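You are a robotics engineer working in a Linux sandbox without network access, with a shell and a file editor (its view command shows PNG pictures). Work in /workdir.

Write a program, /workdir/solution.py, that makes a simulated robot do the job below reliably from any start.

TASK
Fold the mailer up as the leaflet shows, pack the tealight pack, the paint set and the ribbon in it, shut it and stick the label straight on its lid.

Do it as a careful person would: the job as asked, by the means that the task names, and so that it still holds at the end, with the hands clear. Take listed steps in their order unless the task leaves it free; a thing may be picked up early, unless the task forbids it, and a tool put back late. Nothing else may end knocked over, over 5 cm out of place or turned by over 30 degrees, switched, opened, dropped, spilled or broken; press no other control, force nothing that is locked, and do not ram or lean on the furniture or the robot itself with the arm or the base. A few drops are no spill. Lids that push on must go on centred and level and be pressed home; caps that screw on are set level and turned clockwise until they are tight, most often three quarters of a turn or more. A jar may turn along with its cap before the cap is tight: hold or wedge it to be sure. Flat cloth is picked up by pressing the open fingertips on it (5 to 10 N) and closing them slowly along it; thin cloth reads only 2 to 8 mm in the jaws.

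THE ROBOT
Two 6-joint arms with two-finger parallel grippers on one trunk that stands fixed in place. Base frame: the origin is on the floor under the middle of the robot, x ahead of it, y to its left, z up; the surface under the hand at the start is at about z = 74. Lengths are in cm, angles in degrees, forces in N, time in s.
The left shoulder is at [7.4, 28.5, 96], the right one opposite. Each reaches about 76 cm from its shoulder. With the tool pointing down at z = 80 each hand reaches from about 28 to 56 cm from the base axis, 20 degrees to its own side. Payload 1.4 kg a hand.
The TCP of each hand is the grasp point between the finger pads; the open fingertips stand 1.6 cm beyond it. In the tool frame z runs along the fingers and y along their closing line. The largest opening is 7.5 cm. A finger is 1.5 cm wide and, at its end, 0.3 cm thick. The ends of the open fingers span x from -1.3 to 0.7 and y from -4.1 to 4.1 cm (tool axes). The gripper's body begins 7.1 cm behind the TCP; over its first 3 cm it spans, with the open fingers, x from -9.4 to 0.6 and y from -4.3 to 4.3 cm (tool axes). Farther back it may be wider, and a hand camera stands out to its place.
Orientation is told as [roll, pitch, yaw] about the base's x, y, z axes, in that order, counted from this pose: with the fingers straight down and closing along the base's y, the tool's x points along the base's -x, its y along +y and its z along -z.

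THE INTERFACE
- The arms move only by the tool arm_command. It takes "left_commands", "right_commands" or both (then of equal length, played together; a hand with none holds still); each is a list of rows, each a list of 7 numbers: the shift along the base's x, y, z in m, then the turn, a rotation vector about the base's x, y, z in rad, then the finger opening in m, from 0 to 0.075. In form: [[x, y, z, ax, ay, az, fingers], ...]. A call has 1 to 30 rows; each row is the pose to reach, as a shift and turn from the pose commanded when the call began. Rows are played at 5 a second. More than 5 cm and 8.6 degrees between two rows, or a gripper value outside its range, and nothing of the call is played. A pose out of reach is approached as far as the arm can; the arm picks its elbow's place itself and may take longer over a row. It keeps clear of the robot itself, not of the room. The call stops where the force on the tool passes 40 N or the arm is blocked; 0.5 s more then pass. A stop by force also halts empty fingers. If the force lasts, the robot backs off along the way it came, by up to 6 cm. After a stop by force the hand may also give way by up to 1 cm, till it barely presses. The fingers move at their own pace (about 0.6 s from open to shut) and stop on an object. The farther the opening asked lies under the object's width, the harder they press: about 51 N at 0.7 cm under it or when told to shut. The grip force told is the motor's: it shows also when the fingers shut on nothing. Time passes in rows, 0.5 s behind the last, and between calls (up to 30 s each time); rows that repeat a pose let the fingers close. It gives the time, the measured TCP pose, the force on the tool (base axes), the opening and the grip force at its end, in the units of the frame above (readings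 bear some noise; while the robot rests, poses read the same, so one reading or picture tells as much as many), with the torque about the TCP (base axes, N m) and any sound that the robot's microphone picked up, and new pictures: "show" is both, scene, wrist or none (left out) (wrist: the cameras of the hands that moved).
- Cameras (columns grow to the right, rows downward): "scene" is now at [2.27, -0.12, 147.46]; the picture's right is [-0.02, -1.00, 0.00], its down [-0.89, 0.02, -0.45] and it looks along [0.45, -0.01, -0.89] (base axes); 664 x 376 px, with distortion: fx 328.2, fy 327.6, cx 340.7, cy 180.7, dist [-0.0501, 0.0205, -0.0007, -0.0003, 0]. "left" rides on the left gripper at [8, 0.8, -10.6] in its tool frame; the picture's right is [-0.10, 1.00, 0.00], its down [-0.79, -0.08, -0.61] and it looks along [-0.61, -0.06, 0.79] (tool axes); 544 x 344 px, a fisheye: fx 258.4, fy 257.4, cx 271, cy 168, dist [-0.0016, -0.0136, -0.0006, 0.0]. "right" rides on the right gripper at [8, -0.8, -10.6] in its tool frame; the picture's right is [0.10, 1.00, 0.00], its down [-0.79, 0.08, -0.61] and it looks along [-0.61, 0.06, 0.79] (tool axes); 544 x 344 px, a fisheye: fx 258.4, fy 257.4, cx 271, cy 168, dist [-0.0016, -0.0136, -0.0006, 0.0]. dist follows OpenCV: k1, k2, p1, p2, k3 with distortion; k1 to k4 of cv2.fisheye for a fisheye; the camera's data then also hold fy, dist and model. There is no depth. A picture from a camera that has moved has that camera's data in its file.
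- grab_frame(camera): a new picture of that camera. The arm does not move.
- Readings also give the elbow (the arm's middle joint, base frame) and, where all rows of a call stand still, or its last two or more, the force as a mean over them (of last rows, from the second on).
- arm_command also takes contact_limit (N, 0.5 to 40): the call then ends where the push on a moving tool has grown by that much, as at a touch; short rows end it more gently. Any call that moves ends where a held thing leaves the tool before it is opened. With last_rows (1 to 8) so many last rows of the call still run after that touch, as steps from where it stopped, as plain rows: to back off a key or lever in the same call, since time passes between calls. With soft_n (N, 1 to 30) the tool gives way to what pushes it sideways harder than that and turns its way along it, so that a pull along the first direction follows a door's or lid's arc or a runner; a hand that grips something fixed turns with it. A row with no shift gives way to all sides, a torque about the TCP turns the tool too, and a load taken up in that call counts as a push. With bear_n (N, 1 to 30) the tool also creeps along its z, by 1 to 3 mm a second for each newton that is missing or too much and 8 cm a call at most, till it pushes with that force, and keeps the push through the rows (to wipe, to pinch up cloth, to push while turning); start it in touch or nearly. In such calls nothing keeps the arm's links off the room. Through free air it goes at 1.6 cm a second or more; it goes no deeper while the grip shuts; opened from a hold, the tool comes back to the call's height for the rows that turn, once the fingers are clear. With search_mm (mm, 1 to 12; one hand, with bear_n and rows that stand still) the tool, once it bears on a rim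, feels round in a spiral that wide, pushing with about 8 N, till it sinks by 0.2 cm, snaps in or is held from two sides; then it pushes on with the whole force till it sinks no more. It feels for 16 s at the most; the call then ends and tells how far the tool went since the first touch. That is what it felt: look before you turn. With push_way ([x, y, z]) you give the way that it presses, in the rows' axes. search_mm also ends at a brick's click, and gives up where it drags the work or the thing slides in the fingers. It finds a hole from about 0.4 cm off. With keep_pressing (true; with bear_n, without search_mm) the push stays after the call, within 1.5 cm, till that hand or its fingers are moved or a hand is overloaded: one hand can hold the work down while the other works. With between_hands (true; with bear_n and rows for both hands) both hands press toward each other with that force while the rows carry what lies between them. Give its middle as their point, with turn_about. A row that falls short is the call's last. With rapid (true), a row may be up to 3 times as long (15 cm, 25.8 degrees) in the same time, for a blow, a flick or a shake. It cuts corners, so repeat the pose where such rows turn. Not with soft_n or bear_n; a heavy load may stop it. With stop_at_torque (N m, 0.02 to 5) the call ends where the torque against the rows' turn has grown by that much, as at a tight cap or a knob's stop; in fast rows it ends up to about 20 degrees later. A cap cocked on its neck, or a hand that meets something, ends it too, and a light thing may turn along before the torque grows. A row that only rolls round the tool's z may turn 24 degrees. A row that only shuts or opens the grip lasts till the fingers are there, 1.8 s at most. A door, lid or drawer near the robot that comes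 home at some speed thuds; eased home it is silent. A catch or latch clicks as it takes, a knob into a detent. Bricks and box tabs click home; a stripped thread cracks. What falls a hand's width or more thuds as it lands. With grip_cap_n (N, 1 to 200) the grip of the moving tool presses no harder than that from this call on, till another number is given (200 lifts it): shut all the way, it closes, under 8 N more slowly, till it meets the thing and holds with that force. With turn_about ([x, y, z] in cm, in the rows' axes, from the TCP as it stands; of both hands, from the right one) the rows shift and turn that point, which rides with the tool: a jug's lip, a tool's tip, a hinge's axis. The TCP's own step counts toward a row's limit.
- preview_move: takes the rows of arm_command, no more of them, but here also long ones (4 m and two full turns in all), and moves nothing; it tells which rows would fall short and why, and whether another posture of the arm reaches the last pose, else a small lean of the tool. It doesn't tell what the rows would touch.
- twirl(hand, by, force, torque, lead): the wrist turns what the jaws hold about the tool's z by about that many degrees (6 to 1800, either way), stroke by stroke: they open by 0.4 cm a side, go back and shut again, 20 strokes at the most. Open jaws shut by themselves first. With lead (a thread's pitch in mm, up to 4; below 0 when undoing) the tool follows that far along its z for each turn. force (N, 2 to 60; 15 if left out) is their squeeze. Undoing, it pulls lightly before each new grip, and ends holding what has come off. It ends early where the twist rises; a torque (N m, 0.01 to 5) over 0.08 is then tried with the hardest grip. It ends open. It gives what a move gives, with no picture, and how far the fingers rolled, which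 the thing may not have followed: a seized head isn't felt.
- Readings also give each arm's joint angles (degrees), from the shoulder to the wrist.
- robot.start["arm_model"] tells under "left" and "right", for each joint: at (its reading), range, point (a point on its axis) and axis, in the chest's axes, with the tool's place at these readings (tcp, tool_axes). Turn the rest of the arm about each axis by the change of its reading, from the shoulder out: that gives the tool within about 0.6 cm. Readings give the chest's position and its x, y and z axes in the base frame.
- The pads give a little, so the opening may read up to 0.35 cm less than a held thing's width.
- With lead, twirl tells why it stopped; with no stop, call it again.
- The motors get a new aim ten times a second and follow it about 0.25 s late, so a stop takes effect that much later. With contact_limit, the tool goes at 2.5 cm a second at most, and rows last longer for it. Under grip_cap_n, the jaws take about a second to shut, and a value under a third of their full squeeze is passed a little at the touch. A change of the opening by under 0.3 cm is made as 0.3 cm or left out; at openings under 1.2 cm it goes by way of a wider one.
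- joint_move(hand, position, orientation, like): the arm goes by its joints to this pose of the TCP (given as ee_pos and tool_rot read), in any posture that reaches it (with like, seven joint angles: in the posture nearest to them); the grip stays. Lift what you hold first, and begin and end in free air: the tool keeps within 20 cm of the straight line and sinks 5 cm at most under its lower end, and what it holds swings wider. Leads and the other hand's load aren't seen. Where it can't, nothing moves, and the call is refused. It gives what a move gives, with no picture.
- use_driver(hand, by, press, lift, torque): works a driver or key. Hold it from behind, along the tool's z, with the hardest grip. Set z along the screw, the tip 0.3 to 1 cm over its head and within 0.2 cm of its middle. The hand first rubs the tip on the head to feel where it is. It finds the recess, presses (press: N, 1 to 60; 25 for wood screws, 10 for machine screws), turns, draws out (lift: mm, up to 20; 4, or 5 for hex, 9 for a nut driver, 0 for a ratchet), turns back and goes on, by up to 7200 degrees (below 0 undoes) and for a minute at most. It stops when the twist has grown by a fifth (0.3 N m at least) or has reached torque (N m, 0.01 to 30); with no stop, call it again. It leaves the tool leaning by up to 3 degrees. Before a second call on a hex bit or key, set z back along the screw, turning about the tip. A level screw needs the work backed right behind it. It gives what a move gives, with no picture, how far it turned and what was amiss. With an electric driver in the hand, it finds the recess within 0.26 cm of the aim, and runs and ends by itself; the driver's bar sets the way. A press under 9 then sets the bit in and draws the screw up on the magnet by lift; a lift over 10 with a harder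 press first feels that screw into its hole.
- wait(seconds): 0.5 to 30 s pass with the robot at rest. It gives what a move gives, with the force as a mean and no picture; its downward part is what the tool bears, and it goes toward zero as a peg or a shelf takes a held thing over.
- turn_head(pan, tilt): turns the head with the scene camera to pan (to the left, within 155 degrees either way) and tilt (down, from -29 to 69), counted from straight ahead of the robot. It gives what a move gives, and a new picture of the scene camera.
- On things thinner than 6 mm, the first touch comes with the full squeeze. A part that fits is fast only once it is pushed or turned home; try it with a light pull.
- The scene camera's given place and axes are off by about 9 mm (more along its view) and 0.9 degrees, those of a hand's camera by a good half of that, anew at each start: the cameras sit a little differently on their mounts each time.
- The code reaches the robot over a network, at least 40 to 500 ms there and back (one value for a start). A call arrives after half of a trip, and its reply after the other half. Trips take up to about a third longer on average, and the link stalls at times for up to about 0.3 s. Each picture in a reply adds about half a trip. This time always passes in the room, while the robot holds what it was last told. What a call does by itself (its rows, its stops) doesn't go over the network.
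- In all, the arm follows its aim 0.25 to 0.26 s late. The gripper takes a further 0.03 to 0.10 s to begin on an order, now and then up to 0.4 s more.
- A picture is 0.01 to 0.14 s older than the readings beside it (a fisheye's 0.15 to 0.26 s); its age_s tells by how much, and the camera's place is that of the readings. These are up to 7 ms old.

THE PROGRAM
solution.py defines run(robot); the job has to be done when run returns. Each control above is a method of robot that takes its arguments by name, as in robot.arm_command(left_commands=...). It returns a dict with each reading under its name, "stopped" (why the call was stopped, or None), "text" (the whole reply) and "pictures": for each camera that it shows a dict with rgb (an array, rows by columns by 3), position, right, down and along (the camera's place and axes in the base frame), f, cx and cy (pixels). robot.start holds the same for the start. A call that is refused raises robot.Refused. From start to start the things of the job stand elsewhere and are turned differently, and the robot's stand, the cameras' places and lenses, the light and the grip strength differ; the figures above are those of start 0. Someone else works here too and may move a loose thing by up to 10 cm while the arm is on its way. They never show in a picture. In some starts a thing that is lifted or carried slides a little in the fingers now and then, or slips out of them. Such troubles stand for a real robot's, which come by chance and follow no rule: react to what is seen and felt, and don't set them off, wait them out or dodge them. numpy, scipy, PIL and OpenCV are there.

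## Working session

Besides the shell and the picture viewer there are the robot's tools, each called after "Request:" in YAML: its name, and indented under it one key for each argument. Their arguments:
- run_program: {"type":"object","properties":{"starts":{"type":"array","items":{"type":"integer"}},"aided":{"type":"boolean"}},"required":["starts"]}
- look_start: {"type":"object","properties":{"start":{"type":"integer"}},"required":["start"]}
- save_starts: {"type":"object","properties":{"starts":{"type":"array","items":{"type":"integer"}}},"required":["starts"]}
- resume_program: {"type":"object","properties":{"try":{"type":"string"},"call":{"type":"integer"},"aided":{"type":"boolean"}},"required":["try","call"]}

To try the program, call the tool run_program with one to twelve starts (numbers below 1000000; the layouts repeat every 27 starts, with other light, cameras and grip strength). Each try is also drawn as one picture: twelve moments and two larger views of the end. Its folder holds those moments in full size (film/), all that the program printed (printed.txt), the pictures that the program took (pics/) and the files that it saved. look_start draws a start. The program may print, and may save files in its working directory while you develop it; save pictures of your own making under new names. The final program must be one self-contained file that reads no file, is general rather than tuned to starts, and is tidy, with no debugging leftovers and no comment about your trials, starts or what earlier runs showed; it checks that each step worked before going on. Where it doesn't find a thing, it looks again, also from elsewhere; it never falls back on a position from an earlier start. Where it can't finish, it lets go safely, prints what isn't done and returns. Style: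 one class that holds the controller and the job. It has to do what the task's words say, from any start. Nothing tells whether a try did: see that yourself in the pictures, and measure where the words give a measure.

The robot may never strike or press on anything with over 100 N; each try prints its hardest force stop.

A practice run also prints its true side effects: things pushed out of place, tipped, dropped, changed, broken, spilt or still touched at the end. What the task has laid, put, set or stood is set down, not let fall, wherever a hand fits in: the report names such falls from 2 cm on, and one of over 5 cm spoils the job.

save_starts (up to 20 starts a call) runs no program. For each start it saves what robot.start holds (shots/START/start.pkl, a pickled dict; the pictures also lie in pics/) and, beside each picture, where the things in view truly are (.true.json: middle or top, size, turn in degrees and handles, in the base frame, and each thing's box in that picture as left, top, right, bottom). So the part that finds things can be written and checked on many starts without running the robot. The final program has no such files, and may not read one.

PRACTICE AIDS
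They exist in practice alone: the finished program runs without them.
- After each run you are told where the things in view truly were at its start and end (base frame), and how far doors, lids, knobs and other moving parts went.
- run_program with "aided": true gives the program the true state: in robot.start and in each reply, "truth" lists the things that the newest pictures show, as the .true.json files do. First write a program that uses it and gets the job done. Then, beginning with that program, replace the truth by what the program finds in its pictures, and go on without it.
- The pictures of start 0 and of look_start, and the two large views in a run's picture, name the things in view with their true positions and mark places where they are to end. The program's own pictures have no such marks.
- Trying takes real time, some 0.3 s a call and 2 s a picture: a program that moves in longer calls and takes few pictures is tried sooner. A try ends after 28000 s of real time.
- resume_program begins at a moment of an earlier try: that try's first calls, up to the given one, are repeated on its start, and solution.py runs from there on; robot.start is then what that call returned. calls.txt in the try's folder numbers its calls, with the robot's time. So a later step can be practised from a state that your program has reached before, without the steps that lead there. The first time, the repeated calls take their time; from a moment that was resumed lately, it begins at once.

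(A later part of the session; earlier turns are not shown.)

```bash
cd /workdir; ls; cat core.py
```

```text
cal1.py
cal2.py
cal3.py
cal4.py
core.py
dev.py
exp.py
fit0.py
geo.py
kin.py
lay.py
mk.sh
mont.py
off.py
out.sh
pics
runs
shots
snaps.py
solution.py
st
start0
t1.py
tips.py
tools.py
view
from types import SimpleNamespace

import cv2
import numpy as np
from scipy.ndimage import map_coordinates
from scipy.optimize import least_squares
from scipy.spatial.transform import Rotation

HANDS = ("left", "right")
SIDE = {"left": 1, "right": -1}
JOINTS = [0, 1, 3, 4, 5, 6]
DOWN = np.diag([-1.0, 1.0, -1.0])
TIP = np.array([0.0, 0.0, 1.6])
TIP_CORNERS = np.array([[0.67, 3.95, 1.6], [0.67, -3.95, 1.6]])
FRICTION = np.array([0.17, 0.68, 0.45, 0.3, 0.35, 0.33])
STIFFNESS = np.array([80.0, 80.0, 80.0, 10.0, 10.0, 10.0])
TABLE = 74.0
CARD = 0.29

HALF_OUTLINE = np.array([
    (-11.85, 1.0), (-11.85, 9.45), (-11.6, 9.5), (-11.6, 12.2), (-10.3, 14.6), (-5.65, 14.6), (-5.65, 16.1),
    (-5.3, 16.4), (-5.1, 22.9), (5.1, 22.9), (5.3, 16.4), (5.65, 16.1), (5.65, 14.6), (10.3, 14.6), (11.7, 12.2),
    (11.7, 9.45), (12.2, 8.7), (13.2, 10.8), (15, 12.7), (17.5, 13.8), (20.5, 13.8), (22.6, 8.62), (23, 8.2),
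    (27, 8.2), (28.1, 7.6), (28.55, 6.4), (28.55, 0)])
OUTLINE = np.vstack([HALF_OUTLINE, (HALF_OUTLINE * [1, -1])[::-1]])



def box_corners(u0, u1, half):
    return [(u0, -half), (u1, -half), (u1, half), (u0, half)]


# name: parent, a point of the crease, the way from the crease to the free edge, corners in the flat blank
PANELS = {
    "base": (None, (0, 0), (0, 0), box_corners(-5.62, 5.62, 9.82)),
    "F": ("base", (-5.62, 0), (-1, 0), box_corners(-11.85, -5.62, 9.45)),
    "B": ("base", (5.62, 0), (1, 0), box_corners(5.62, 11.93, 9.45)),
    "L": ("B", (11.93, 0), (1, 0), box_corners(11.93, 22.95, 8.62)),
    "T": ("L", (22.95, 0), (1, 0), [(22.95, -8.2), (27, -8.2), (28.1, -7.6), (28.55, -6.4), (28.55, 6.4), (28.1, 7.6),
                                    (27, 8.2), (22.95, 8.2)])}
for prefix, side in (("l", 1), ("r", -1)):
    for name, parent, corners in (
            ("fe", "F", [(-5.9, 9.45), (-5.9, 14.6), (-10.3, 14.6), (-11.6, 12.2), (-11.6, 9.45)]),
            ("be", "B", [(5.9, 9.45), (5.9, 14.6), (10.3, 14.6), (11.7, 12.2), (11.7, 9.45)]),
            ("w", "L", [(12.2, 8.62), (13.2, 10.8), (15, 12.7), (17.5, 13.8), (20.5, 13.8), (22.6, 8.62)]),
            ("o", "base", [(-5.65, 9.82), (-5.65, 16.14), (5.65, 16.14), (5.65, 9.82)]),
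            ("t", prefix + "o", [(-5.5, 16.14), (-5.3, 16.83), (5.3, 16.83), (5.5, 16.14)]),
            ("i", prefix + "t", [(-5.3, 16.83), (-5.1, 22.9), (5.1, 22.9), (5.3, 16.83)])):
        PANELS[prefix + name] = (parent, (0, side * corners[0][1]), (0, side), np.array(corners) * [1, side])


class Failed(Exception):
    pass


def turn(vector):
    """Rotation matrix of a rotation vector in degrees."""
    return cv2.Rodrigues(np.radians(np.asarray(vector, float)))[0]


def turn_of(matrix):
    """Rotation vector in degrees of a rotation matrix."""
    return Rotation.from_matrix(matrix).as_rotvec(degrees=True)


def rpy(roll, pitch, yaw):
    return turn([0, 0, yaw]) @ turn([0, pitch, 0]) @ turn([roll, 0, 0]) @ DOWN


class Job:
    def __init__(self, robot):
        self.robot = robot
        self.reply = robot.start
        self.arms = {hand: self.make_arm(hand) for hand in HANDS}
        self.scene_error = np.zeros(6)
        self.box = None

    # ---------------------------------------------------------------- kinematics

    def make_arm(self, hand):
        start = self.robot.start
        model = start["arm_model"][hand]
        chest, axes = np.array(start["chest position"]), np.array(start["chest axes"]).T
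        axis = np.array(model["axis"])[JOINTS] @ axes.T
        arm = SimpleNamespace(
            hand=hand, zero=np.array(model["at"])[JOINTS], limits=np.array(model["range"])[JOINTS],
            points=np.array(model["point"])[JOINTS] @ axes.T + chest,
            axes=axis / np.linalg.norm(axis, axis=1)[:, None], tcp=axes @ model["tcp"] + chest,
            tool=Rotation.from_matrix(axes @ np.array(model["tool_axes"]).T).as_matrix(),
            error=np.zeros(21), lag=np.array([-FRICTION, FRICTION]), way=np.zeros(6),
            grip=min(start[hand + "_grip_width"], 7.5), push=np.zeros(6), bias=np.zeros(6))
        arm.q = arm.zero.copy()
        arm.sent = self.fk(arm, arm.q)[:2]
        return arm

    @staticmethod
    def fk(arm, q):
        """TCP, tool axes, joint points and joint axes as the motors read them."""
        rot, shift, points, axes = np.eye(3), np.zeros(3), [], []
        for point, axis, angle in zip(arm.points, arm.axes, q - arm.zero):
            points.append(rot @ point + shift)
            axes.append(rot @ axis)
            rot = rot @ turn(axis * angle)
            shift = points[-1] - rot @ point
        return rot @ arm.tcp + shift, rot @ arm.tool, np.array(points), np.array(axes)

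    def solve(self, arm, tcp, rot, q):
        q = np.array(q, float)
        for _ in range(60):
            at, now, points, axes = self.fk(arm, q)
            miss = np.r_[tcp - at, 20 * cv2.Rodrigues(rot @ now.T)[0].ravel()]
            if abs(miss).max() < 0.004:
                return q
            jac = np.vstack([np.cross(axes, at - points).T, 20 * axes.T])
            step = np.degrees(np.linalg.solve(jac.T @ jac + 0.2 * np.eye(6), jac.T @ miss))
            q += step * min(1, 15 / abs(step).max())
        return q if abs(miss).max() < 0.1 else None

    def true_pose(self, arm, q, error=None):
        """Where the fingertips truly are at these joint readings."""
        error = arm.error if error is None else error
        tcp, rot = self.fk(arm, q + error[:6])[:2]
        mount = turn(error[9:12])
        rot = mount @ rot
        return arm.points[0] + mount @ (tcp - arm.points[0]) + error[6:9] + rot @ (TIP + error[18:21]), rot

    def ik(self, arm, tip, rot, q=None):
        """Joint readings that truly put the fingertips at this pose, or None."""
        error = arm.error
        mount = turn(error[9:12])
        tcp = arm.points[0] + mount.T @ (tip - rot @ (TIP + error[18:21]) - error[6:9] - arm.points[0])
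        q = self.solve(arm, tcp, mount.T @ rot, (arm.q if q is None else q) + error[:6])
        return None if q is None else q - error[:6]

    def margin(self, hand, tip, rot):
        """Degrees that the nearest joint stays from its end at this pose."""
        arm = self.arms[hand]
        q = self.ik(arm, np.asarray(tip, float), rot, arm.zero)
        return -99 if q is None else np.minimum(q - arm.limits[:, 0], arm.limits[:, 1] - q).min()

    def read_joints(self, hand, reply=None):
        reply = reply or self.reply
        rough = np.array(reply[hand + "_joint angles"])[JOINTS]
        q = self.solve(self.arms[hand], np.array(reply[hand + "_ee_pos"]), rpy(*reply[hand + "_tool_rot"]), rough)
        return rough if q is None else q

    def where(self, hand):
        return self.true_pose(self.arms[hand], self.read_joints(hand))

    def aim(self, hand):
        return self.true_pose(self.arms[hand], self.arms[hand].q)

    # ---------------------------------------------------------------- motion

    def command_for(self, arm):
        """The pose to command so that the soft joints come to arm.q and push with arm.push."""
        at, rot, points, axes = self.fk(arm, arm.q)
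        torque = np.cross(axes, (at + rot @ TIP - points) / 100) @ arm.push[:3] + axes @ arm.push[3:] / 100
        lag = arm.lag[0] + (arm.lag[1] - arm.lag[0]) * (arm.way + 1) / 2
        q = arm.q + lag + arm.bias + np.degrees(torque / STIFFNESS)
        return self.fk(arm, np.clip(q, arm.limits[:, 0] + 0.5, arm.limits[:, 1] - 0.5))[:2]

    def move(self, step=2.5, rest=1, **paths):
        """Moves one or both hands through waypoints: dicts with tip, rot, grip and push, each optional."""
        options = {key: paths.pop(key) for key in list(paths) if key not in HANDS}
        paths = {hand: path if isinstance(path, list) else [path] for hand, path in paths.items()}
        rows = {hand: [] for hand in paths}
        for index in range(max(map(len, paths.values()))):
            legs, count = {}, 1
            for hand, path in paths.items():
                arm, goal = self.arms[hand], path[index] if index < len(path) else {}
                tip, rot = self.aim(hand)
                shift, spin = np.asarray(goal.get("tip", tip)) - tip, turn_of(goal.get("rot", rot) @ rot.T)
                extra = np.r_[goal.get("push", arm.push), 0, 0, 0][:6] - arm.push
                legs[hand] = (tip, rot, shift, spin, arm.push, extra, arm.grip, goal.get("grip", arm.grip))
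                pace = goal.get("step", step)
                count = max(count, goal.get("rows", 1), np.linalg.norm(shift) / pace,
                            np.linalg.norm(spin) / min(6.0, 4 * pace), np.linalg.norm(extra[:3]) / 2.5)
            count = int(np.ceil(count - 0.01))
            for part in np.arange(1, count + 1) / count:
                for hand, (tip, rot, shift, spin, push, extra, grip, new_grip) in legs.items():
                    arm = self.arms[hand]
                    q = self.ik(arm, tip + part * shift, turn(part * spin) @ rot)
                    if q is None:
                        raise Failed(f"the {hand} hand can't reach {np.round(tip + shift)}")
                    arm.way = np.clip(arm.way + (q - arm.q) / 0.1, -1, 1)
                    arm.q, arm.push, arm.grip = q, push + part * extra, grip + part * (new_grip - grip)
                    rows[hand].append((*self.command_for(arm), arm.grip))
        return self.play({hand: poses + poses[-1:] * rest for hand, poses in rows.items()}, **options)

    def play(self, rows, **options):
        rows = self.in_short_steps(rows)
        total = len(next(iter(rows.values())))
        for first in range(0, total, 30):
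            commands = {}
            for hand, poses in rows.items():
                arm = self.arms[hand]
                origin, axes = arm.sent
                commands[hand + "_commands"] = [
                    [*((tcp - origin) / 100), *np.radians(turn_of(rot @ axes.T)), min(max(grip, 0), 7.5) / 100]
                    for tcp, rot, grip in poses[first:first + 30]]
                arm.sent = poses[first:first + 30][-1][:2]
            self.reply = self.robot.arm_command(**commands, **options)
            if self.reply["stopped"] or "short" in self.reply["text"]:
                raise Failed(f"{self.reply['stopped']} {[l for l in self.reply['text'].splitlines() if 'short' in l]}")
        return self.reply

    def in_short_steps(self, rows):
        """Puts further rows between those that lie farther apart than a row can go."""
        last, short = {hand: self.arms[hand].sent for hand in rows}, {hand: [] for hand in rows}
        for poses in zip(*rows.values()):
            steps = [(tcp - last[hand][0], turn_of(rot @ last[hand][1].T)) for hand, (tcp, rot, _) in zip(rows, poses)]
            count = 1 + int(max(max(np.linalg.norm(shift) / 4.8, np.linalg.norm(spin) / 8.2) for shift, spin in steps))
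            for hand, (shift, spin), pose in zip(rows, steps, poses):
                short[hand] += [(last[hand][0] + shift * part, turn(spin * part) @ last[hand][1], pose[2])
                                for part in np.arange(1, count + 1) / count]
                last[hand] = pose
        return {hand: poses for hand, poses in short.items()}

    def settle(self, *hands, tolerance=0.1, tries=3):
        """In free air: learns how far each joint trails and takes out what is left of the miss."""
        for _ in range(tries):
            rows = {}
            for hand in hands:
                arm = self.arms[hand]
                if np.linalg.norm(self.where(hand)[0] - self.aim(hand)[0]) < tolerance:
                    continue
                for joint, miss in enumerate(arm.q - self.read_joints(hand)):
                    if abs(arm.way[joint]) == 1 and abs(miss) < 1.5:
                        arm.lag[int(arm.way[joint] > 0), joint] += miss
                    if abs(miss) > 0.06:
                        arm.way[joint] = np.sign(miss)
                rows[hand] = [(*self.command_for(arm), arm.grip)] * 2
            if not rows:
                break
            self.play(rows)

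    # ---------------------------------------------------------------- cameras

    @staticmethod
    def project(camera, points):
        x, y, z = np.moveaxis((np.asarray(points, float) - camera.position) @ camera.axes, -1, 0)
        k = camera.dist
        if camera.fisheye:
            radius = np.hypot(x, y) + 1e-12
            angle = np.arctan2(radius, z)
            t = angle * angle
            scale = angle * (1 + t * (k[0] + t * (k[1] + t * (k[2] + t * k[3])))) / radius
            a, b = x * scale, y * scale
        else:
            a, b = x / np.maximum(z, 1e-3), y / np.maximum(z, 1e-3)
            t = np.minimum(a * a + b * b, 2.5)
            scale = 1 + t * (k[0] + t * (k[1] + t * k[4]))
            a, b = (a * scale + 2 * k[2] * a * b + k[3] * (t + 2 * a * a),
                    b * scale + k[2] * (t + 2 * b * b) + 2 * k[3] * a * b)
        return np.stack([a, b], -1) * camera.focal + camera.centre

    @staticmethod
    def shifted(camera, error):
        return SimpleNamespace(**{**vars(camera), "position": camera.position + error[:3],
                                  "axes": turn(error[3:]) @ camera.axes})

    def hand_camera(self, arm, camera, error):
        tip, rot = self.true_pose(arm, camera.q, error)
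        return tip + rot @ (camera.mount[0] + error[12:15]), rot @ turn(error[15:18]) @ camera.mount[1]

    def camera(self, name, reply):
        """The picture of that camera with the place where it truly was."""
        shot = reply["pictures"][name]
        axes = Rotation.from_matrix(np.array([shot["right"], shot["down"], shot["along"]]).T).as_matrix()
        camera = SimpleNamespace(
            name=name, rgb=shot["rgb"], position=np.array(shot["position"]), axes=axes, dist=shot["dist"],
            fisheye=shot["model"] == "fisheye", focal=np.array([shot["f"], shot["fy"]]),
            centre=np.array([shot["cx"], shot["cy"]]))
        if name == "scene":
            return self.shifted(camera, self.scene_error)
        arm = self.arms[name]
        camera.q = self.read_joints(name, reply)
        tcp, rot = self.fk(arm, camera.q)[:2]
        camera.mount = rot.T @ (camera.position - tcp) - TIP, rot.T @ axes
        camera.position, camera.axes = self.hand_camera(arm, camera, arm.error)
        return camera

    def look(self, name):
        shot = self.robot.grab_frame(camera=name)
        return self.camera(name, {**self.reply, **shot})

    @staticmethod
    def sample(image, pixels):
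        return map_coordinates(image.astype(np.float32), [pixels[..., 1], pixels[..., 0]], order=1)

    @staticmethod
    def card_colours(camera):
        """Masks of the pink card and the wood, and a picture that is bright on the card."""
        red, green, blue = np.moveaxis(cv2.GaussianBlur(camera.rgb.astype(np.float32), (0, 0), 0.7) + 4, -1, 0)
        tint, lit = np.log(red * blue / green ** 2), red + green + blue > 180
        return lit & (tint > 0.18) & (tint < 0.9), lit & (tint < 0.05) & (red > 1.2 * blue), red + blue - 2 * green

    # ---------------------------------------------------------------- the flat blank and calibration

    def at(self, points, box=None):
        """Base-frame place of points in the mailer's frame (toward the lid, to the left, up from the table)."""
        x, y, yaw = self.box if box is None else box
        return np.asarray(points, float) @ turn([0, 0, yaw]).T + [x, y, TABLE]

    @staticmethod
    def folded(name, points, angles):
        """Mailer-frame place of points of a panel, given as in the flat blank with their height over its middle."""
        points = np.asarray(points, float)
        while name != "base":
            parent, (u, v), (du, dv), _ = PANELS[name]
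            if angles.get(name):
                points = (points - [u, v, 0]) @ turn(np.array([dv, -du, 0]) * angles[name]).T + [u, v, 0]
            name = parent
        return points + [0, 0, CARD / 2]

    @staticmethod
    def outline_points():
        points, normals = [], []
        for a, b in zip(OUTLINE[:-1], OUTLINE[1:]):
            length = np.linalg.norm(b - a)
            count = int(length / 0.5) if length > 0.8 else 0
            for part in (np.arange(count) + 0.5) / max(count, 1):
                points.append([*(a + (b - a) * part), CARD])
                normals.append([(a - b)[1] / length, (b - a)[0] / length, 0])
        return np.array(points), np.array(normals)

    def find_blank(self, camera):
        pink = self.card_colours(camera)[0]
        x, y = np.meshgrid(np.arange(-10, 110, 0.5), np.arange(-75, 75, 0.5), indexing="ij")
        plan = self.sample(pink, self.project(camera, np.stack([x, y, np.full_like(x, TABLE + CARD)], -1)))
        best = (0, None)
        for yaw in range(-180, 180, 3):
            shape = np.zeros((129, 129), np.float32)
            corners = OUTLINE @ turn([0, 0, yaw])[:2, :2].T * 2 + 64
            cv2.fillPoly(shape, [np.round(corners[:, ::-1]).astype(np.int32)], 1)
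            _, score, _, (column, row) = cv2.minMaxLoc(cv2.matchTemplate(plan, shape, cv2.TM_CCOEFF_NORMED))
            if score > best[0]:
                best = score, np.array([x[row + 64, 0], y[0, column + 64], yaw])
        return best[1] if best[0] > 0.75 else None

    def camera_from_blank(self, camera, box, reach=4.0):
        """Where the camera is if the flat blank lies at box, with the weight of that estimate, or None."""
        points, normals = self.outline_points()
        pink, wood, bright = self.card_colours(camera)
        score = pink.astype(np.float32) - wood
        edge, inner, outer = (self.at(points + gap * normals, box) for gap in (0, -0.7, 0.7))
        tangents = self.at(points + 0.05 * np.cross(normals, [0, 0, 1]), box)
        shifts = np.arange(-reach, reach + 0.1, 0.6)
        guesses = [np.array([x, y, 0, 0, 0, yaw]) for x in shifts for y in shifts for yaw in (-4, 0, 4)]

        def overlap(error):
            moved = self.shifted(camera, error)
            inside, outside = self.sample(score, self.project(moved, np.stack([inner[::2], outer[::2]])))
            return inside.sum() - outside.sum()

        error = max(guesses, key=overlap)
        for span in (12, 8, 5, 3, 3):
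            moved = self.shifted(camera, error)
            pixels = self.project(moved, edge)
            across = (self.project(moved, tangents) - pixels)[:, ::-1] * [1, -1]
            across /= np.linalg.norm(across, axis=1)[:, None]
            across *= np.sign(((self.project(moved, outer) - pixels) * across).sum(1))[:, None]
            lines = pixels[:, None] + np.arange(-span - 3, span + 3.01, 0.25)[:, None] * across[:, None]
            profile = self.sample(bright, lines)
            drop = (profile[:, :-6] - profile[:, 6:])[:, 9:-9]
            index, each = drop.argmax(1) + 12, np.arange(len(lines))
            good = ((self.sample(pink, lines[each, index - 10]) > 0.9) & (drop.max(1) > 10)
                    & (self.sample(wood, lines[each, index + 12]) > 0.5))
            if good.sum() < 80:
                return None
            seen = lines[each, index][good]

            def misses(error):
                return ((self.project(self.shifted(camera, error), edge[good]) - seen) * across[good]).sum(1)

            fit = least_squares(misses, error, loss="soft_l1", f_scale=0.5)
            error = fit.x
        if np.median(abs(fit.fun)) > 0.8:
            return None
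        spread = 2.0 * np.linalg.inv(fit.jac.T @ fit.jac) + np.diag([0.06] * 3 + [0.15] * 3) ** 2
        return self.shifted(camera, error), np.linalg.cholesky(np.linalg.inv(spread)).T

    def find_fingertips(self, cameras):
        """Pixels of the open fingers' tips, which stand dark in every picture of a hand's camera."""
        image = cv2.GaussianBlur(np.median([c.rgb.max(2) for c in cameras], 0).astype(np.float32), (0, 0), 0.6)
        mounted = SimpleNamespace(**{**vars(cameras[0]), "position": cameras[0].mount[0] + TIP,
                                     "axes": cameras[0].mount[1]})
        found = []
        for left, top in self.project(mounted, TIP_CORNERS).astype(int) - 28:
            window = image[top:top + 70, left:left + 56]
            labels = cv2.connectedComponents((window < np.percentile(window, 12) + 45).astype(np.uint8))[1]
            rows, columns = np.nonzero(labels == np.bincount(labels[-1])[1:].argmax() + 1)
            point = np.array([columns[rows <= rows.min() + 1].mean(), rows.min()])
            line = point + np.arange(-4, 4.01, 0.1)[:, None] * [0, 1]
            profile = self.sample(window, line)
            point = line[np.argmax(profile < (profile[:10].mean() + profile[-10:].mean()) / 2)]
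            line = point + [0, 1.5] + np.arange(-5, 5.01, 0.25)[:, None] * [1, 0]
            profile = self.sample(window, line)
            weight = np.clip(min(profile[0], profile[-1]) - profile - 10, 1e-6, None)
            found.append([left + weight @ line[:, 0] / weight.sum(), top + point[1]])
        return mounted, np.array(found)

    def survey_poses(self, hand, count=8):
        """Well-reached poses, as unlike as may be, from which that hand's camera sees the blank."""
        arm, side, random = self.arms[hand], SIDE[hand], np.random.default_rng(0)
        poses, joints = [], []
        while len(poses) < 60:
            roll, pitch, yaw, u, v, height = random.uniform([-30, -35, 0, -9, -10, 6], [30, 10, 100, 10, 14, 15])
            tip, rot = self.at([u, side * v, height]), rpy(roll, pitch, -side * yaw)
            sight = rot @ [-0.35, 0, 0.94]
            eye = tip + rot @ [8, 0, -12.2]
            target = eye + sight * (TABLE - eye[2]) / sight[2]
            wrist = tip + rot @ [-4.4, 0, -18]
            if (np.linalg.norm(target - self.at([3, 0, 0])) < 14 and min(eye[0], wrist[0]) > 23 and eye[2] > TABLE + 14
                    and self.margin(hand, tip, rot) > 8):
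                poses.append((tip, rot))
                joints.append(self.ik(arm, tip, rot, arm.zero) / [10, 15, 20, 20, 20, 30])
        chosen = [0]
        while len(chosen) < count:
            apart = np.linalg.norm(np.array(joints)[:, None] - np.array(joints)[chosen], axis=2).min(1)
            chosen.append(int(apart.argmax()))
        return [poses[index] for index in sorted(chosen, key=lambda index: joints[index][0])]

    def calibrate(self, scene, views):
        """Fits both arms, the cameras' mounts and the blank's place to pictures of the blank."""
        guess = self.box
        fixes = {hand: [fix for fix in (self.camera_from_blank(c, guess) for c in views[hand]) if fix]
                 for hand in HANDS}
        scene_fix = self.camera_from_blank(scene, guess)
        if scene_fix is None or min(map(len, fixes.values())) < 4:
            return False
        tips = {hand: self.find_fingertips(views[hand]) for hand in HANDS}
        spread = np.r_[0.6, 0.8, 0.8, 2, 2, 2.5, [0.5] * 3, [0.7] * 3, [0.35] * 3, [0.4] * 3, [0.1] * 3]

        def placed(camera, change):
            spin, centre = turn([0, 0, change[2]]), np.r_[guess[:2], 0]
            return spin @ (camera.position - centre) + centre + [*change[:2], 0], spin @ camera.axes, spin

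        def gap(position, axes, camera, change):
            seen, seen_axes, spin = placed(camera, change)
            return np.r_[spin.T @ (position - seen), spin.T @ np.degrees(cv2.Rodrigues(axes @ seen_axes.T)[0].ravel())]

        def misses(x):
            out = [gap(scene.position, scene.axes, scene_fix[0], x[42:]) / ([0.8] * 3 + [0.9] * 3)]
            for hand, error in zip(HANDS, (x[:21], x[21:42])):
                out += [weight @ gap(*self.hand_camera(self.arms[hand], seen, error), seen, x[42:])
                        for seen, weight in fixes[hand]]
                mounted, pixels = tips[hand]
                out += [(self.project(self.shifted(mounted, error[12:18]), TIP_CORNERS) - pixels).ravel() / 0.5,
                        error / spread]
            return np.concatenate(out)

        fit = least_squares(misses, np.zeros(45), loss="soft_l1", f_scale=2.0, ftol=1e-4)
        self.arms["left"].error, self.arms["right"].error = fit.x[:21], fit.x[21:42]
        self.box = guess + fit.x[42:]
        position, axes, _ = placed(scene_fix[0], fit.x[42:])
        self.scene_error = np.r_[position - scene.position, turn_of(axes @ scene.axes.T)]
        self.dbg = fit, fixes, tips
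        return True
```

```bash
cd /workdir; cat dev.py; cat geo.py; cat off.py; cat exp.py; cat mk.sh out.sh snaps.py
```

```text
import pickle, os, time
from PIL import Image
np.set_printoptions(suppress=True, linewidth=170, precision=2)
SHORT = {'front wall':'F','back wall':'B','lid':'L','tuck flap':'T','left front ear':'lfe','right front ear':'rfe','left back ear':'lbe','right back ear':'rbe','left outer wall':'lo','right outer wall':'ro','left wall top':'lt','right wall top':'rt','left inner wall':'li','right inner wall':'ri','left lid wing':'lw','right lid wing':'rw'}
class Counted:
    def __init__(s, robot, n=0): s._r = robot; s.n = n; s.start = robot.start; s.Refused = robot.Refused; s.truth = robot.start.get('truth')
    def __getattr__(s, name):
        f = getattr(s._r, name)
        def call(**k):
            o = f(**k)
            s.n += 1
            if o.get('truth'): s.truth = o['truth']
            return o
        return call
class Dev(Job):
    shots = 0; show = HANDS
    def __init__(s, robot, state=None):
        if state is None: super().__init__(Counted(robot))
        else:
            st = pickle.load(open(state, 'rb')); s.__dict__.update(st['job']); s.robot = Counted(robot, st['n']); s.reply = robot.start
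            for a in s.arms.values(): a.push = np.r_[a.push, 0, 0, 0][:6]; a.bias = getattr(a, 'bias', np.zeros(6))
    def save(s, name):
        pickle.dump(dict(n=s.robot.n, job={k: v for k, v in s.__dict__.items() if k not in ('robot', 'reply', 'dbg')}), open(name + '.pkl', 'wb'))
        print('CHECKPOINT', name, 'call', s.robot.n, 't', s.reply['time_s'])
    def local(s, p): return (np.asarray(p) - [s.box[0], s.box[1], TABLE]) @ turn([0, 0, s.box[2]])
    def tell(s, tag=''):
        T = {t['name']: t for t in s.robot.truth or []}
        out = ' '.join(f"{SHORT[n[7:]]}={t['now']:.0f}" for n, t in sorted(T.items()) if n[7:] in SHORT and abs(t['now']) > 0.5)
        m = T.get('mailer', {})
        hands = ' '.join(f"{h[0].upper()}{s.local(s.where(h)[0]).round(2).tolist()} F{np.array(s.reply[h + '_wrist_force']).round().astype(int).tolist()} g{s.reply[h + '_grip_width']:.1f}".replace(', ', ',') for h in s.show)
        snd = [l for l in s.reply['text'].split('\n') if 'sound' in l or 'click' in l or 'thud' in l or 'heard' in l]
        print(f"[{s.robot.n}] {tag}: {out} | {' '.join(map(str, [*m.get('centre', []), m.get('yaw'), m.get('tilt')]))} | {hands}", *snd)
    def snap(s, tag, *names):
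        for name in names or ('scene',):
            c = s.look(name); s.shots += 1
            pickle.dump((c, s.box, s.robot.truth, {h: (s.read_joints(h), s.where(h), s.reply[h + '_grip_width']) for h in HANDS}), open(f'snap_{s.robot.n:03d}_{s.shots:03d}_{tag}_{name}.pkl', 'wb'))
        s.tell(tag)
        return c
    def R(s, roll=0, pitch=0, yaw=0): return turn([0, 0, s.box[2] + yaw]) @ turn([0, pitch, 0]) @ turn([roll, 0, 0]) @ DOWN
    def park(s, *hands):
        s.move(step=4, **{h: dict(tip=[30, 42 * SIDE[h], 96], rot=rpy(0, 0, 0)) for h in hands})
    def survey(s):
        s.park(*HANDS)
        s.reply = s.robot.turn_head(pan=0, tilt=60)
        scene = s.camera('scene', s.reply); s.box = s.find_blank(scene); views = {}
        for h in HANDS:
            views[h] = []; sd = SIDE[h]
            for tip, rot in s.survey_poses(h):
                s.move(step=3.5, rest=2, show='wrist', **{h: dict(tip=tip, rot=rot)})
                views[h].append(s.camera(h, s.reply))
            s.park(h)
        print('calibrated', s.calibrate(scene, views), s.box, [len(f) for f in s.dbg[1].values()], abs(s.dbg[0].fun).max())
    def F(s, z, x):
        z = np.array(z, float) / np.linalg.norm(z); x = np.array(x, float) - z * (z @ x); x /= np.linalg.norm(x)
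        return turn([0, 0, s.box[2]]) @ np.array([x, np.cross(z, x), z]).T
    def ang(s, key):
        return next((t['now'] for t in s.robot.truth if SHORT.get(t['name'][7:]) == key), None)
    def V(s, v): return turn([0, 0, s.box[2]]) @ np.array(v, float)
    def W(s, tip, force, point, torque=(0, 0, 0)):
        f = s.V(force); return np.r_[f, np.cross(s.at(point) - tip, f) + s.V(torque)]
    def servo(s, hand, gain=.8):
        a = s.arms[hand]; a.bias = np.clip(a.bias + gain * (a.q - s.read_joints(hand)), -8, 8)
def sin(a): return np.sin(np.radians(a))
def cos(a): return np.cos(np.radians(a))

def run(robot):
    try: exp(robot)
    except Exception:
        import traceback; print(traceback.format_exc()[-700:])
    print('\n' * 3000)


UP = np.array([0, 0, 1.])
class Fold(Dev):
    def locate(s):
        P, Q = [], []
        for t in s.robot.truth:
            k = SHORT.get(t['name'][7:])
            if k in ('F', 'B', 'lo', 'ro'): P.append([*PANELS[k][1]]); Q.append(t['pivot'][:2])
            if t['name'] == 'mailer': P.append([0, 0]); Q.append(t['centre'][:2]); yaw = t['yaw'] + 90
        ax = [np.degrees(np.arctan2(t['axis'][1], t['axis'][0])) - np.degrees(np.arctan2(-PANELS[SHORT[t['name'][7:]]][2][0], PANELS[SHORT[t['name'][7:]]][2][1]))
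              for t in s.robot.truth if SHORT.get(t['name'][7:]) in ('F', 'B', 'lo', 'ro', 'L', 'lt', 'rt')]
        yaw = np.mean([(a + 180) % 360 - 180 for a in ax]) if ax else s.box[2]
        s.box = np.r_[(np.array(Q) - np.array(P) @ turn([0, 0, yaw])[:2, :2].T).mean(0), yaw]
        s.angles = {**getattr(s, 'angles', {}), **{SHORT[t['name'][7:]]: t['now'] for t in s.robot.truth if t['name'][7:] in SHORT}}
    def crease(s, name, hand, station):
        _, c, d, corners = PANELS[name]; d = np.array([*d, 0.]); along = np.array([0, -SIDE[hand], 0.]) if d[0] else np.array([1., 0, 0])
        c = np.array([*c, CARD / 2]); width = (np.array(corners) @ d[:2]).max() - c @ d
        return c + abs(along) * station, d, along, width
    def straddle_pose(s, name, hand, station, lean, a, back=.5, extra=0, dz=0, P=0, M=0, H=0, **k):
        c, d, l, w = s.crease(name, hand, station)
        p, m = d * cos(a) + UP * sin(a), UP * cos(a) - d * sin(a); R = s.F(-m * cos(lean) + l * sin(lean), -l); A = c - d * back + UP * (CARD / 2 + dz)
        tip = s.at(A + p * (w + back + extra) / 2) - .65 * R[:, 0]
        return dict(tip=tip, rot=R, push=s.W(tip, -H * d - P * UP, A, M * np.cross(d, UP)), **k)
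    def straddle(s, name, hand, station, lean, top, back=.5, P=15, M=15, cap=7, steps=None):
        pose = lambda a, **k: s.straddle_pose(name, hand, station, lean, a, back, **k)
        gap = s.crease(name, hand, station)[3] + back; extra = min(7.5 - gap, 1.0); a0 = -np.degrees(CARD / (gap + extra))
        mv = lambda path, **k: s.move(**{hand: path}, **k)
        mv([pose(a0, extra=extra, dz=8, grip=gap + extra), pose(a0, extra=extra, dz=1.2)]); s.settle(hand)
        mv([pose(a0, extra=extra, dz=-.25, step=.7), pose(a0, extra=extra, P=P)]); s.tell('press')
        mv({**pose(a0, P=P), 'grip': 0}, rest=5, grip_cap_n=cap); s.tell('shut')
        for part in steps or [range(3, top + 1, 5)]:
            mv([pose(a, P=P, M=M * min(1, (a + 3) / 12), H=3) for a in part]); s.tell('a%d' % part[-1])
        mv([pose(part[-1], P=5, grip=7.5, rows=2), pose(part[-1], dz=.5)], rest=2); mv(pose(part[-1], dz=5)); s.snap('lifted', hand)
    def pinch_pose(s, name, hand, station, lean, a, r=3, off=0, P=0, M=0, **k):
        c, d, l, w = s.crease(name, hand, station)
        p, m = d * cos(a) + UP * sin(a), UP * cos(a) - d * sin(a); tip = s.at(c + p * (w - r) + m * off)
        return dict(tip=tip, rot=s.F(-p * cos(lean) + l * sin(lean), -l), push=s.W(tip, -P * UP, c, M * np.cross(d, UP)), **k)
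"""Offline gripper/panel geometry: clearances and drawings, all in the mailer frame."""
from off import *
from scipy.spatial import ConvexHull
FZ=[1.6,0,-2.4,-4.2,-5.2,-7.1]; FX=[-.5,-2,-4,-6,-8,-8]; FT=[.25,.55,1.35,2.1,2.4,2.6]
def boxv(x0,x1,y0,y1,z0,z1): return np.array([(x,y,z) for x in (x0,x1) for y in (y0,y1) for z in (z0,z1)],float)
def cyl(c,ax,r,h0,h1):
    ax=np.array(ax,float); a=np.cross(ax,[.3,.5,.8]); a/=np.linalg.norm(a); b=np.cross(ax,a)
    return np.array([np.array(c)+ax*h+r*(a*cos(t)+b*sin(t)) for h in (h0,h1) for t in range(0,360,45)])
def parts(hand,g):
    P={}
    for s,n in ((1,'f+'),(-1,'f-')):
        for k in range(5):
            P[n+str(k)]=np.array([(x,s*(g/2+t),FZ[i]) for i in (k,k+1) for x in (.65,FX[i]) for t in (0,FT[i])])
    P['body']=boxv(-9.4,.6,-4.3,4.3,-10.1,-7.1); P['rack']=boxv(-7,-1.5,-6.5,6.5,-9.6,-8)
    P['motor']=cyl([-4.4,0,0],[0,0,1],3.1,-27,-10); y=.8*SIDE[hand]
    P['cam']=boxv(6.8,10.2,y-1.8,y+1.8,-13.2,-9.8); P['stalk']=boxv(-1.5,7,y-.6,y+.6,-13.2,-12)
    return {k:v-TIP for k,v in P.items()}
_c={}
def cloud(hand,g):
    key=(hand,round(g,1))
    if key not in _c:
        out=[];lab=[]
        for n,v in parts(hand,g).items():
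            h=ConvexHull(v); st=.35 if n[0]=='f' and n[2] in '01' else .9
            for a,b,c in v[h.simplices]:
                k=int(max(np.linalg.norm(b-a),np.linalg.norm(c-a),np.linalg.norm(c-b))/st)+1
                p=[a+(b-a)*i/k+(c-a)*m/k for i in range(k+1) for m in range(k+1-i)]; out+=p; lab+=[n[:2] if n[0]=='f' else n]*len(p)
        out=np.array(out); _,i=np.unique((out/.15).round(),axis=0,return_index=True); _c[key]=out[i],np.array(lab)[i]
    return _c[key]
def frame(name,A):
    p=Job.folded(name,[(0,0,0),(1,0,0),(0,1,0),(0,0,1)],A); return p[0],(p[1:]-p[0]).T
def pdist(name,A,pts):
    o,R=frame(name,A); q=(pts-o)@R; c=np.array(PANELS[name][3],float); e=np.roll(c,-1,0)-c
    d=q[:,None,:2]-c; t=np.clip((d*e).sum(2)/(e*e).sum(1),0,1); D=np.linalg.norm(d-t[...,None]*e,axis=2).min(1)
    cr=d[...,0]*e[:,1]-d[...,1]*e[:,0]; D[(cr>=0).all(1)|(cr<=0).all(1)]=0
    w=abs(q[:,2])-CARD/2; return np.where(D>0,np.hypot(D,np.maximum(w,0)),w)
def local(j,h): 
    return j.local(h['tip']),turn([0,0,-j.box[2]])@h['rot']
def clear(j,A,lim=1.0,**hands):
    out=[]; W={}
    for hand,h in hands.items():
        t,R=local(j,h); c,lab=cloud(hand,h.get('grip',0)); p=W[hand]=c@R.T+t; s=hand[0].upper()+f"m{j.margin(hand,h['tip'],h['rot']):.0f}"
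        if p[:,2].min()<lim: s+=f" table:{lab[p[:,2].argmin()]}={p[:,2].min():.1f}"
        w=j.at(p); b=np.hypot(np.maximum(w[:,0]-15,0),np.maximum(w[:,2]-91,0)+np.maximum(84-w[:,2],0))
        if b.min()<3: s+=f" ROBOT:{lab[b.argmin()]}={b.min():.1f}"
        for n in PANELS:
            d=pdist(n,A,p)
            for l in sorted(set(lab[d<lim])): s+=f" {n}:{l}={d[lab==l].min():.1f}"
        out.append(s)
    if len(W)==2:
        from scipy.spatial import cKDTree
        out.append('hands=%.1f'%cKDTree(W['left']).query(W['right'][::3])[0].min())
    return ' | '.join(out)
def draw(j,A,az=-130,el=25,s=7,size=(380,300),**hands):
    V=np.array([[-sin(az),cos(az),0],[sin(el)*cos(az),sin(el)*sin(az),-cos(el)],[cos(el)*cos(az),cos(el)*sin(az),sin(el)]])
    im=np.full((size[1],size[0],3),255.);zb=np.full(im.shape[:2],-1e9); yy,xx=np.mgrid[:size[1],:size[0]]
    def face(p,col):
        q=(p-[0,0,9])@V.T; px=q[:,:2]*s+[size[0]/2,size[1]/2]; m=np.zeros(im.shape[:2],np.uint8); cv2.fillPoly(m,[px.round().astype(np.int32)],1)
        n=np.cross(q[1]-q[0],q[2]-q[0]); n/=np.linalg.norm(n)+1e-12
        if abs(n[2])<.02: return
        z=q[0,2]-(n[0]*(xx-px[0,0])+n[1]*(yy-px[0,1]))/s/n[2]; k=(m>0)&(z>zb); zb[k]=z[k]; im[k]=np.array(col)*(.55+.45*abs(n@[.3,-.5,.81]))
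        if len(p)>3:
            e=np.zeros_like(m); cv2.polylines(e,[px.round().astype(np.int32)],True,1); im[(e>0)&k]=60
    for n in PANELS: face(Job.folded(n,np.c_[PANELS[n][3],np.zeros(len(PANELS[n][3]))],A),(255,170,200))
    for hand,h in hands.items():
        t,R=local(j,h)
        for n,v in parts(hand,h.get('grip',0)).items():
            for tri in (v@R.T+t)[ConvexHull(v).simplices]: face(tri,(255,200,0) if n=='cam' else (90,120,220) if hand=='left' else (90,190,110))
    return im.astype(np.uint8)
def sheet(ims,cols=3):
    from mont import mont; mont(ims,'/workdir/view/a.png',cols)
import pickle,sys,types
src=open('/workdir/core.py').read()+open('/workdir/dev.py').read()
exec(src)
class FakeRobot:
    Refused=Exception
    def __init__(s,start): s.start=start
def offline(state='st/cal5.pkl',start=5):
    return Dev(FakeRobot(pickle.load(open(f'/workdir/shots/{start}/start.pkl','rb'))),state)
def exp(robot):
    j = Dev(robot, '/workdir/st/pinched.pkl'); j.show = ['right']
    j.box = j.box + [0.8, 0.6, 0]
    v = -3; Y = np.array([0, 1., 0]); C = np.array([-5.62, v, .15])
    pm = lambda a: (np.array([-cos(a), 0, sin(a)]), np.array([sin(a), 0, cos(a)]))
    def pose(a, r=4.2, off=-.4, M=0, **k):
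        p, m = pm(a); R = j.F([np.interp(a, [60, 120], [.6, .3]), .45, -1], -Y)
        tip = j.at(C + p * r + m * off) - .65 * R[:, 0]
        return dict(tip=tip, rot=R, push=j.V(m * M / r), **k)
    j.move(right=[pose(55, 10, grip=0), pose(55, off=-1)], left=[dict(tip=j.at([3.5, 12, 12]), rot=j.F([.1, -.5, -1], [0, 1, 0]), grip=0), dict(tip=j.at([3.5, 4, 2]))])
    j.move(left=dict(tip=j.at([3.5, 4, .6]))); j.move(left=dict(push=j.V([-1, -2, -18]))); j.snap('hold', 'scene', 'right')
    def sweep(f, angles, tag):
        for a in angles:
            j.move(right=f(a)); j.servo('right')
        j.move(right={}); j.tell('%s%d' % (tag, a)); j.arms['right'].bias *= 0
    for top in (135, 155, 178):
        sweep(pose, [*range(90, top, 15), top], 'a')
        j.move(right=[pose(a) for a in range(top, 59, -15)]); j.tell('back')
    j.snap('end', 'scene', 'right', 'left')
    j.save('flat')
    inner = lambda a, M=0, r=4.8, off=.4: {**pose(a, r, off, -M), 'rot': j.F([0, .45, -1], -Y)}
    j.move(right=[pose(60, 9), inner(110, r=9), inner(110)])
    for low in (70, 50, 30, 10):
        sweep(inner, [*range(80, low, -15), low], 'low')
        j.move(right=[inner(a) for a in range(low, 111, 10)]); j.tell('back')
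    j.move(right=[inner(110, r=9), pose(30, 9), pose(30)])
    for top in (90, 120, 150):
        sweep(pose, [*range(45, top, 15), top], 'a')
        j.move(right=[pose(a) for a in range(top, 39, -15)]); j.tell('back')
#!/bin/sh
cat core.py dev.py ${1:-exp.py} > solution.py
#!/bin/sh
R=$(ls -d runs/* | tail -1); echo $R; grep . $R/printed.txt | cut -c1-${1:-260}
import sys,glob,pickle
from core import *
from mont import mont
def lastrun(): return sorted(glob.glob('runs/*'))[-1]
def loadsn(pat='*',run=None): return [(f,pickle.load(open(f,'rb'))) for f in sorted(glob.glob((run or lastrun())+'/snap_'+pat+'.pkl'))]
def crop(c,box,half=95,size=440):
    if c.name!='scene': return cv2.resize(c.rgb[::-1,::-1],None,fx=size/344,fy=size/344,interpolation=cv2.INTER_CUBIC)
    q=Job.project(c,np.array([box[0]+3,box[1],78.])); s=size/(2*half)
    M=np.array([[s,0,size*.79-s*q[0]],[0,s,size/2-s*q[1]]]); return cv2.warpAffine(c.rgb,M,(int(size*1.58),size),flags=cv2.INTER_CUBIC)
if __name__=='__main__':
    pat=sys.argv[1] if len(sys.argv)>1 else '*'; size=int(sys.argv[2]) if len(sys.argv)>2 else 300; cols=int(sys.argv[3]) if len(sys.argv)>3 else 3
    S=loadsn(pat,sys.argv[4] if len(sys.argv)>4 else None)
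    mont([crop(d[0],d[1],size=size) for f,d in S],'view/a.png',cols,1,[f.split('snap_')[1][:-4] for f,d in S])
```

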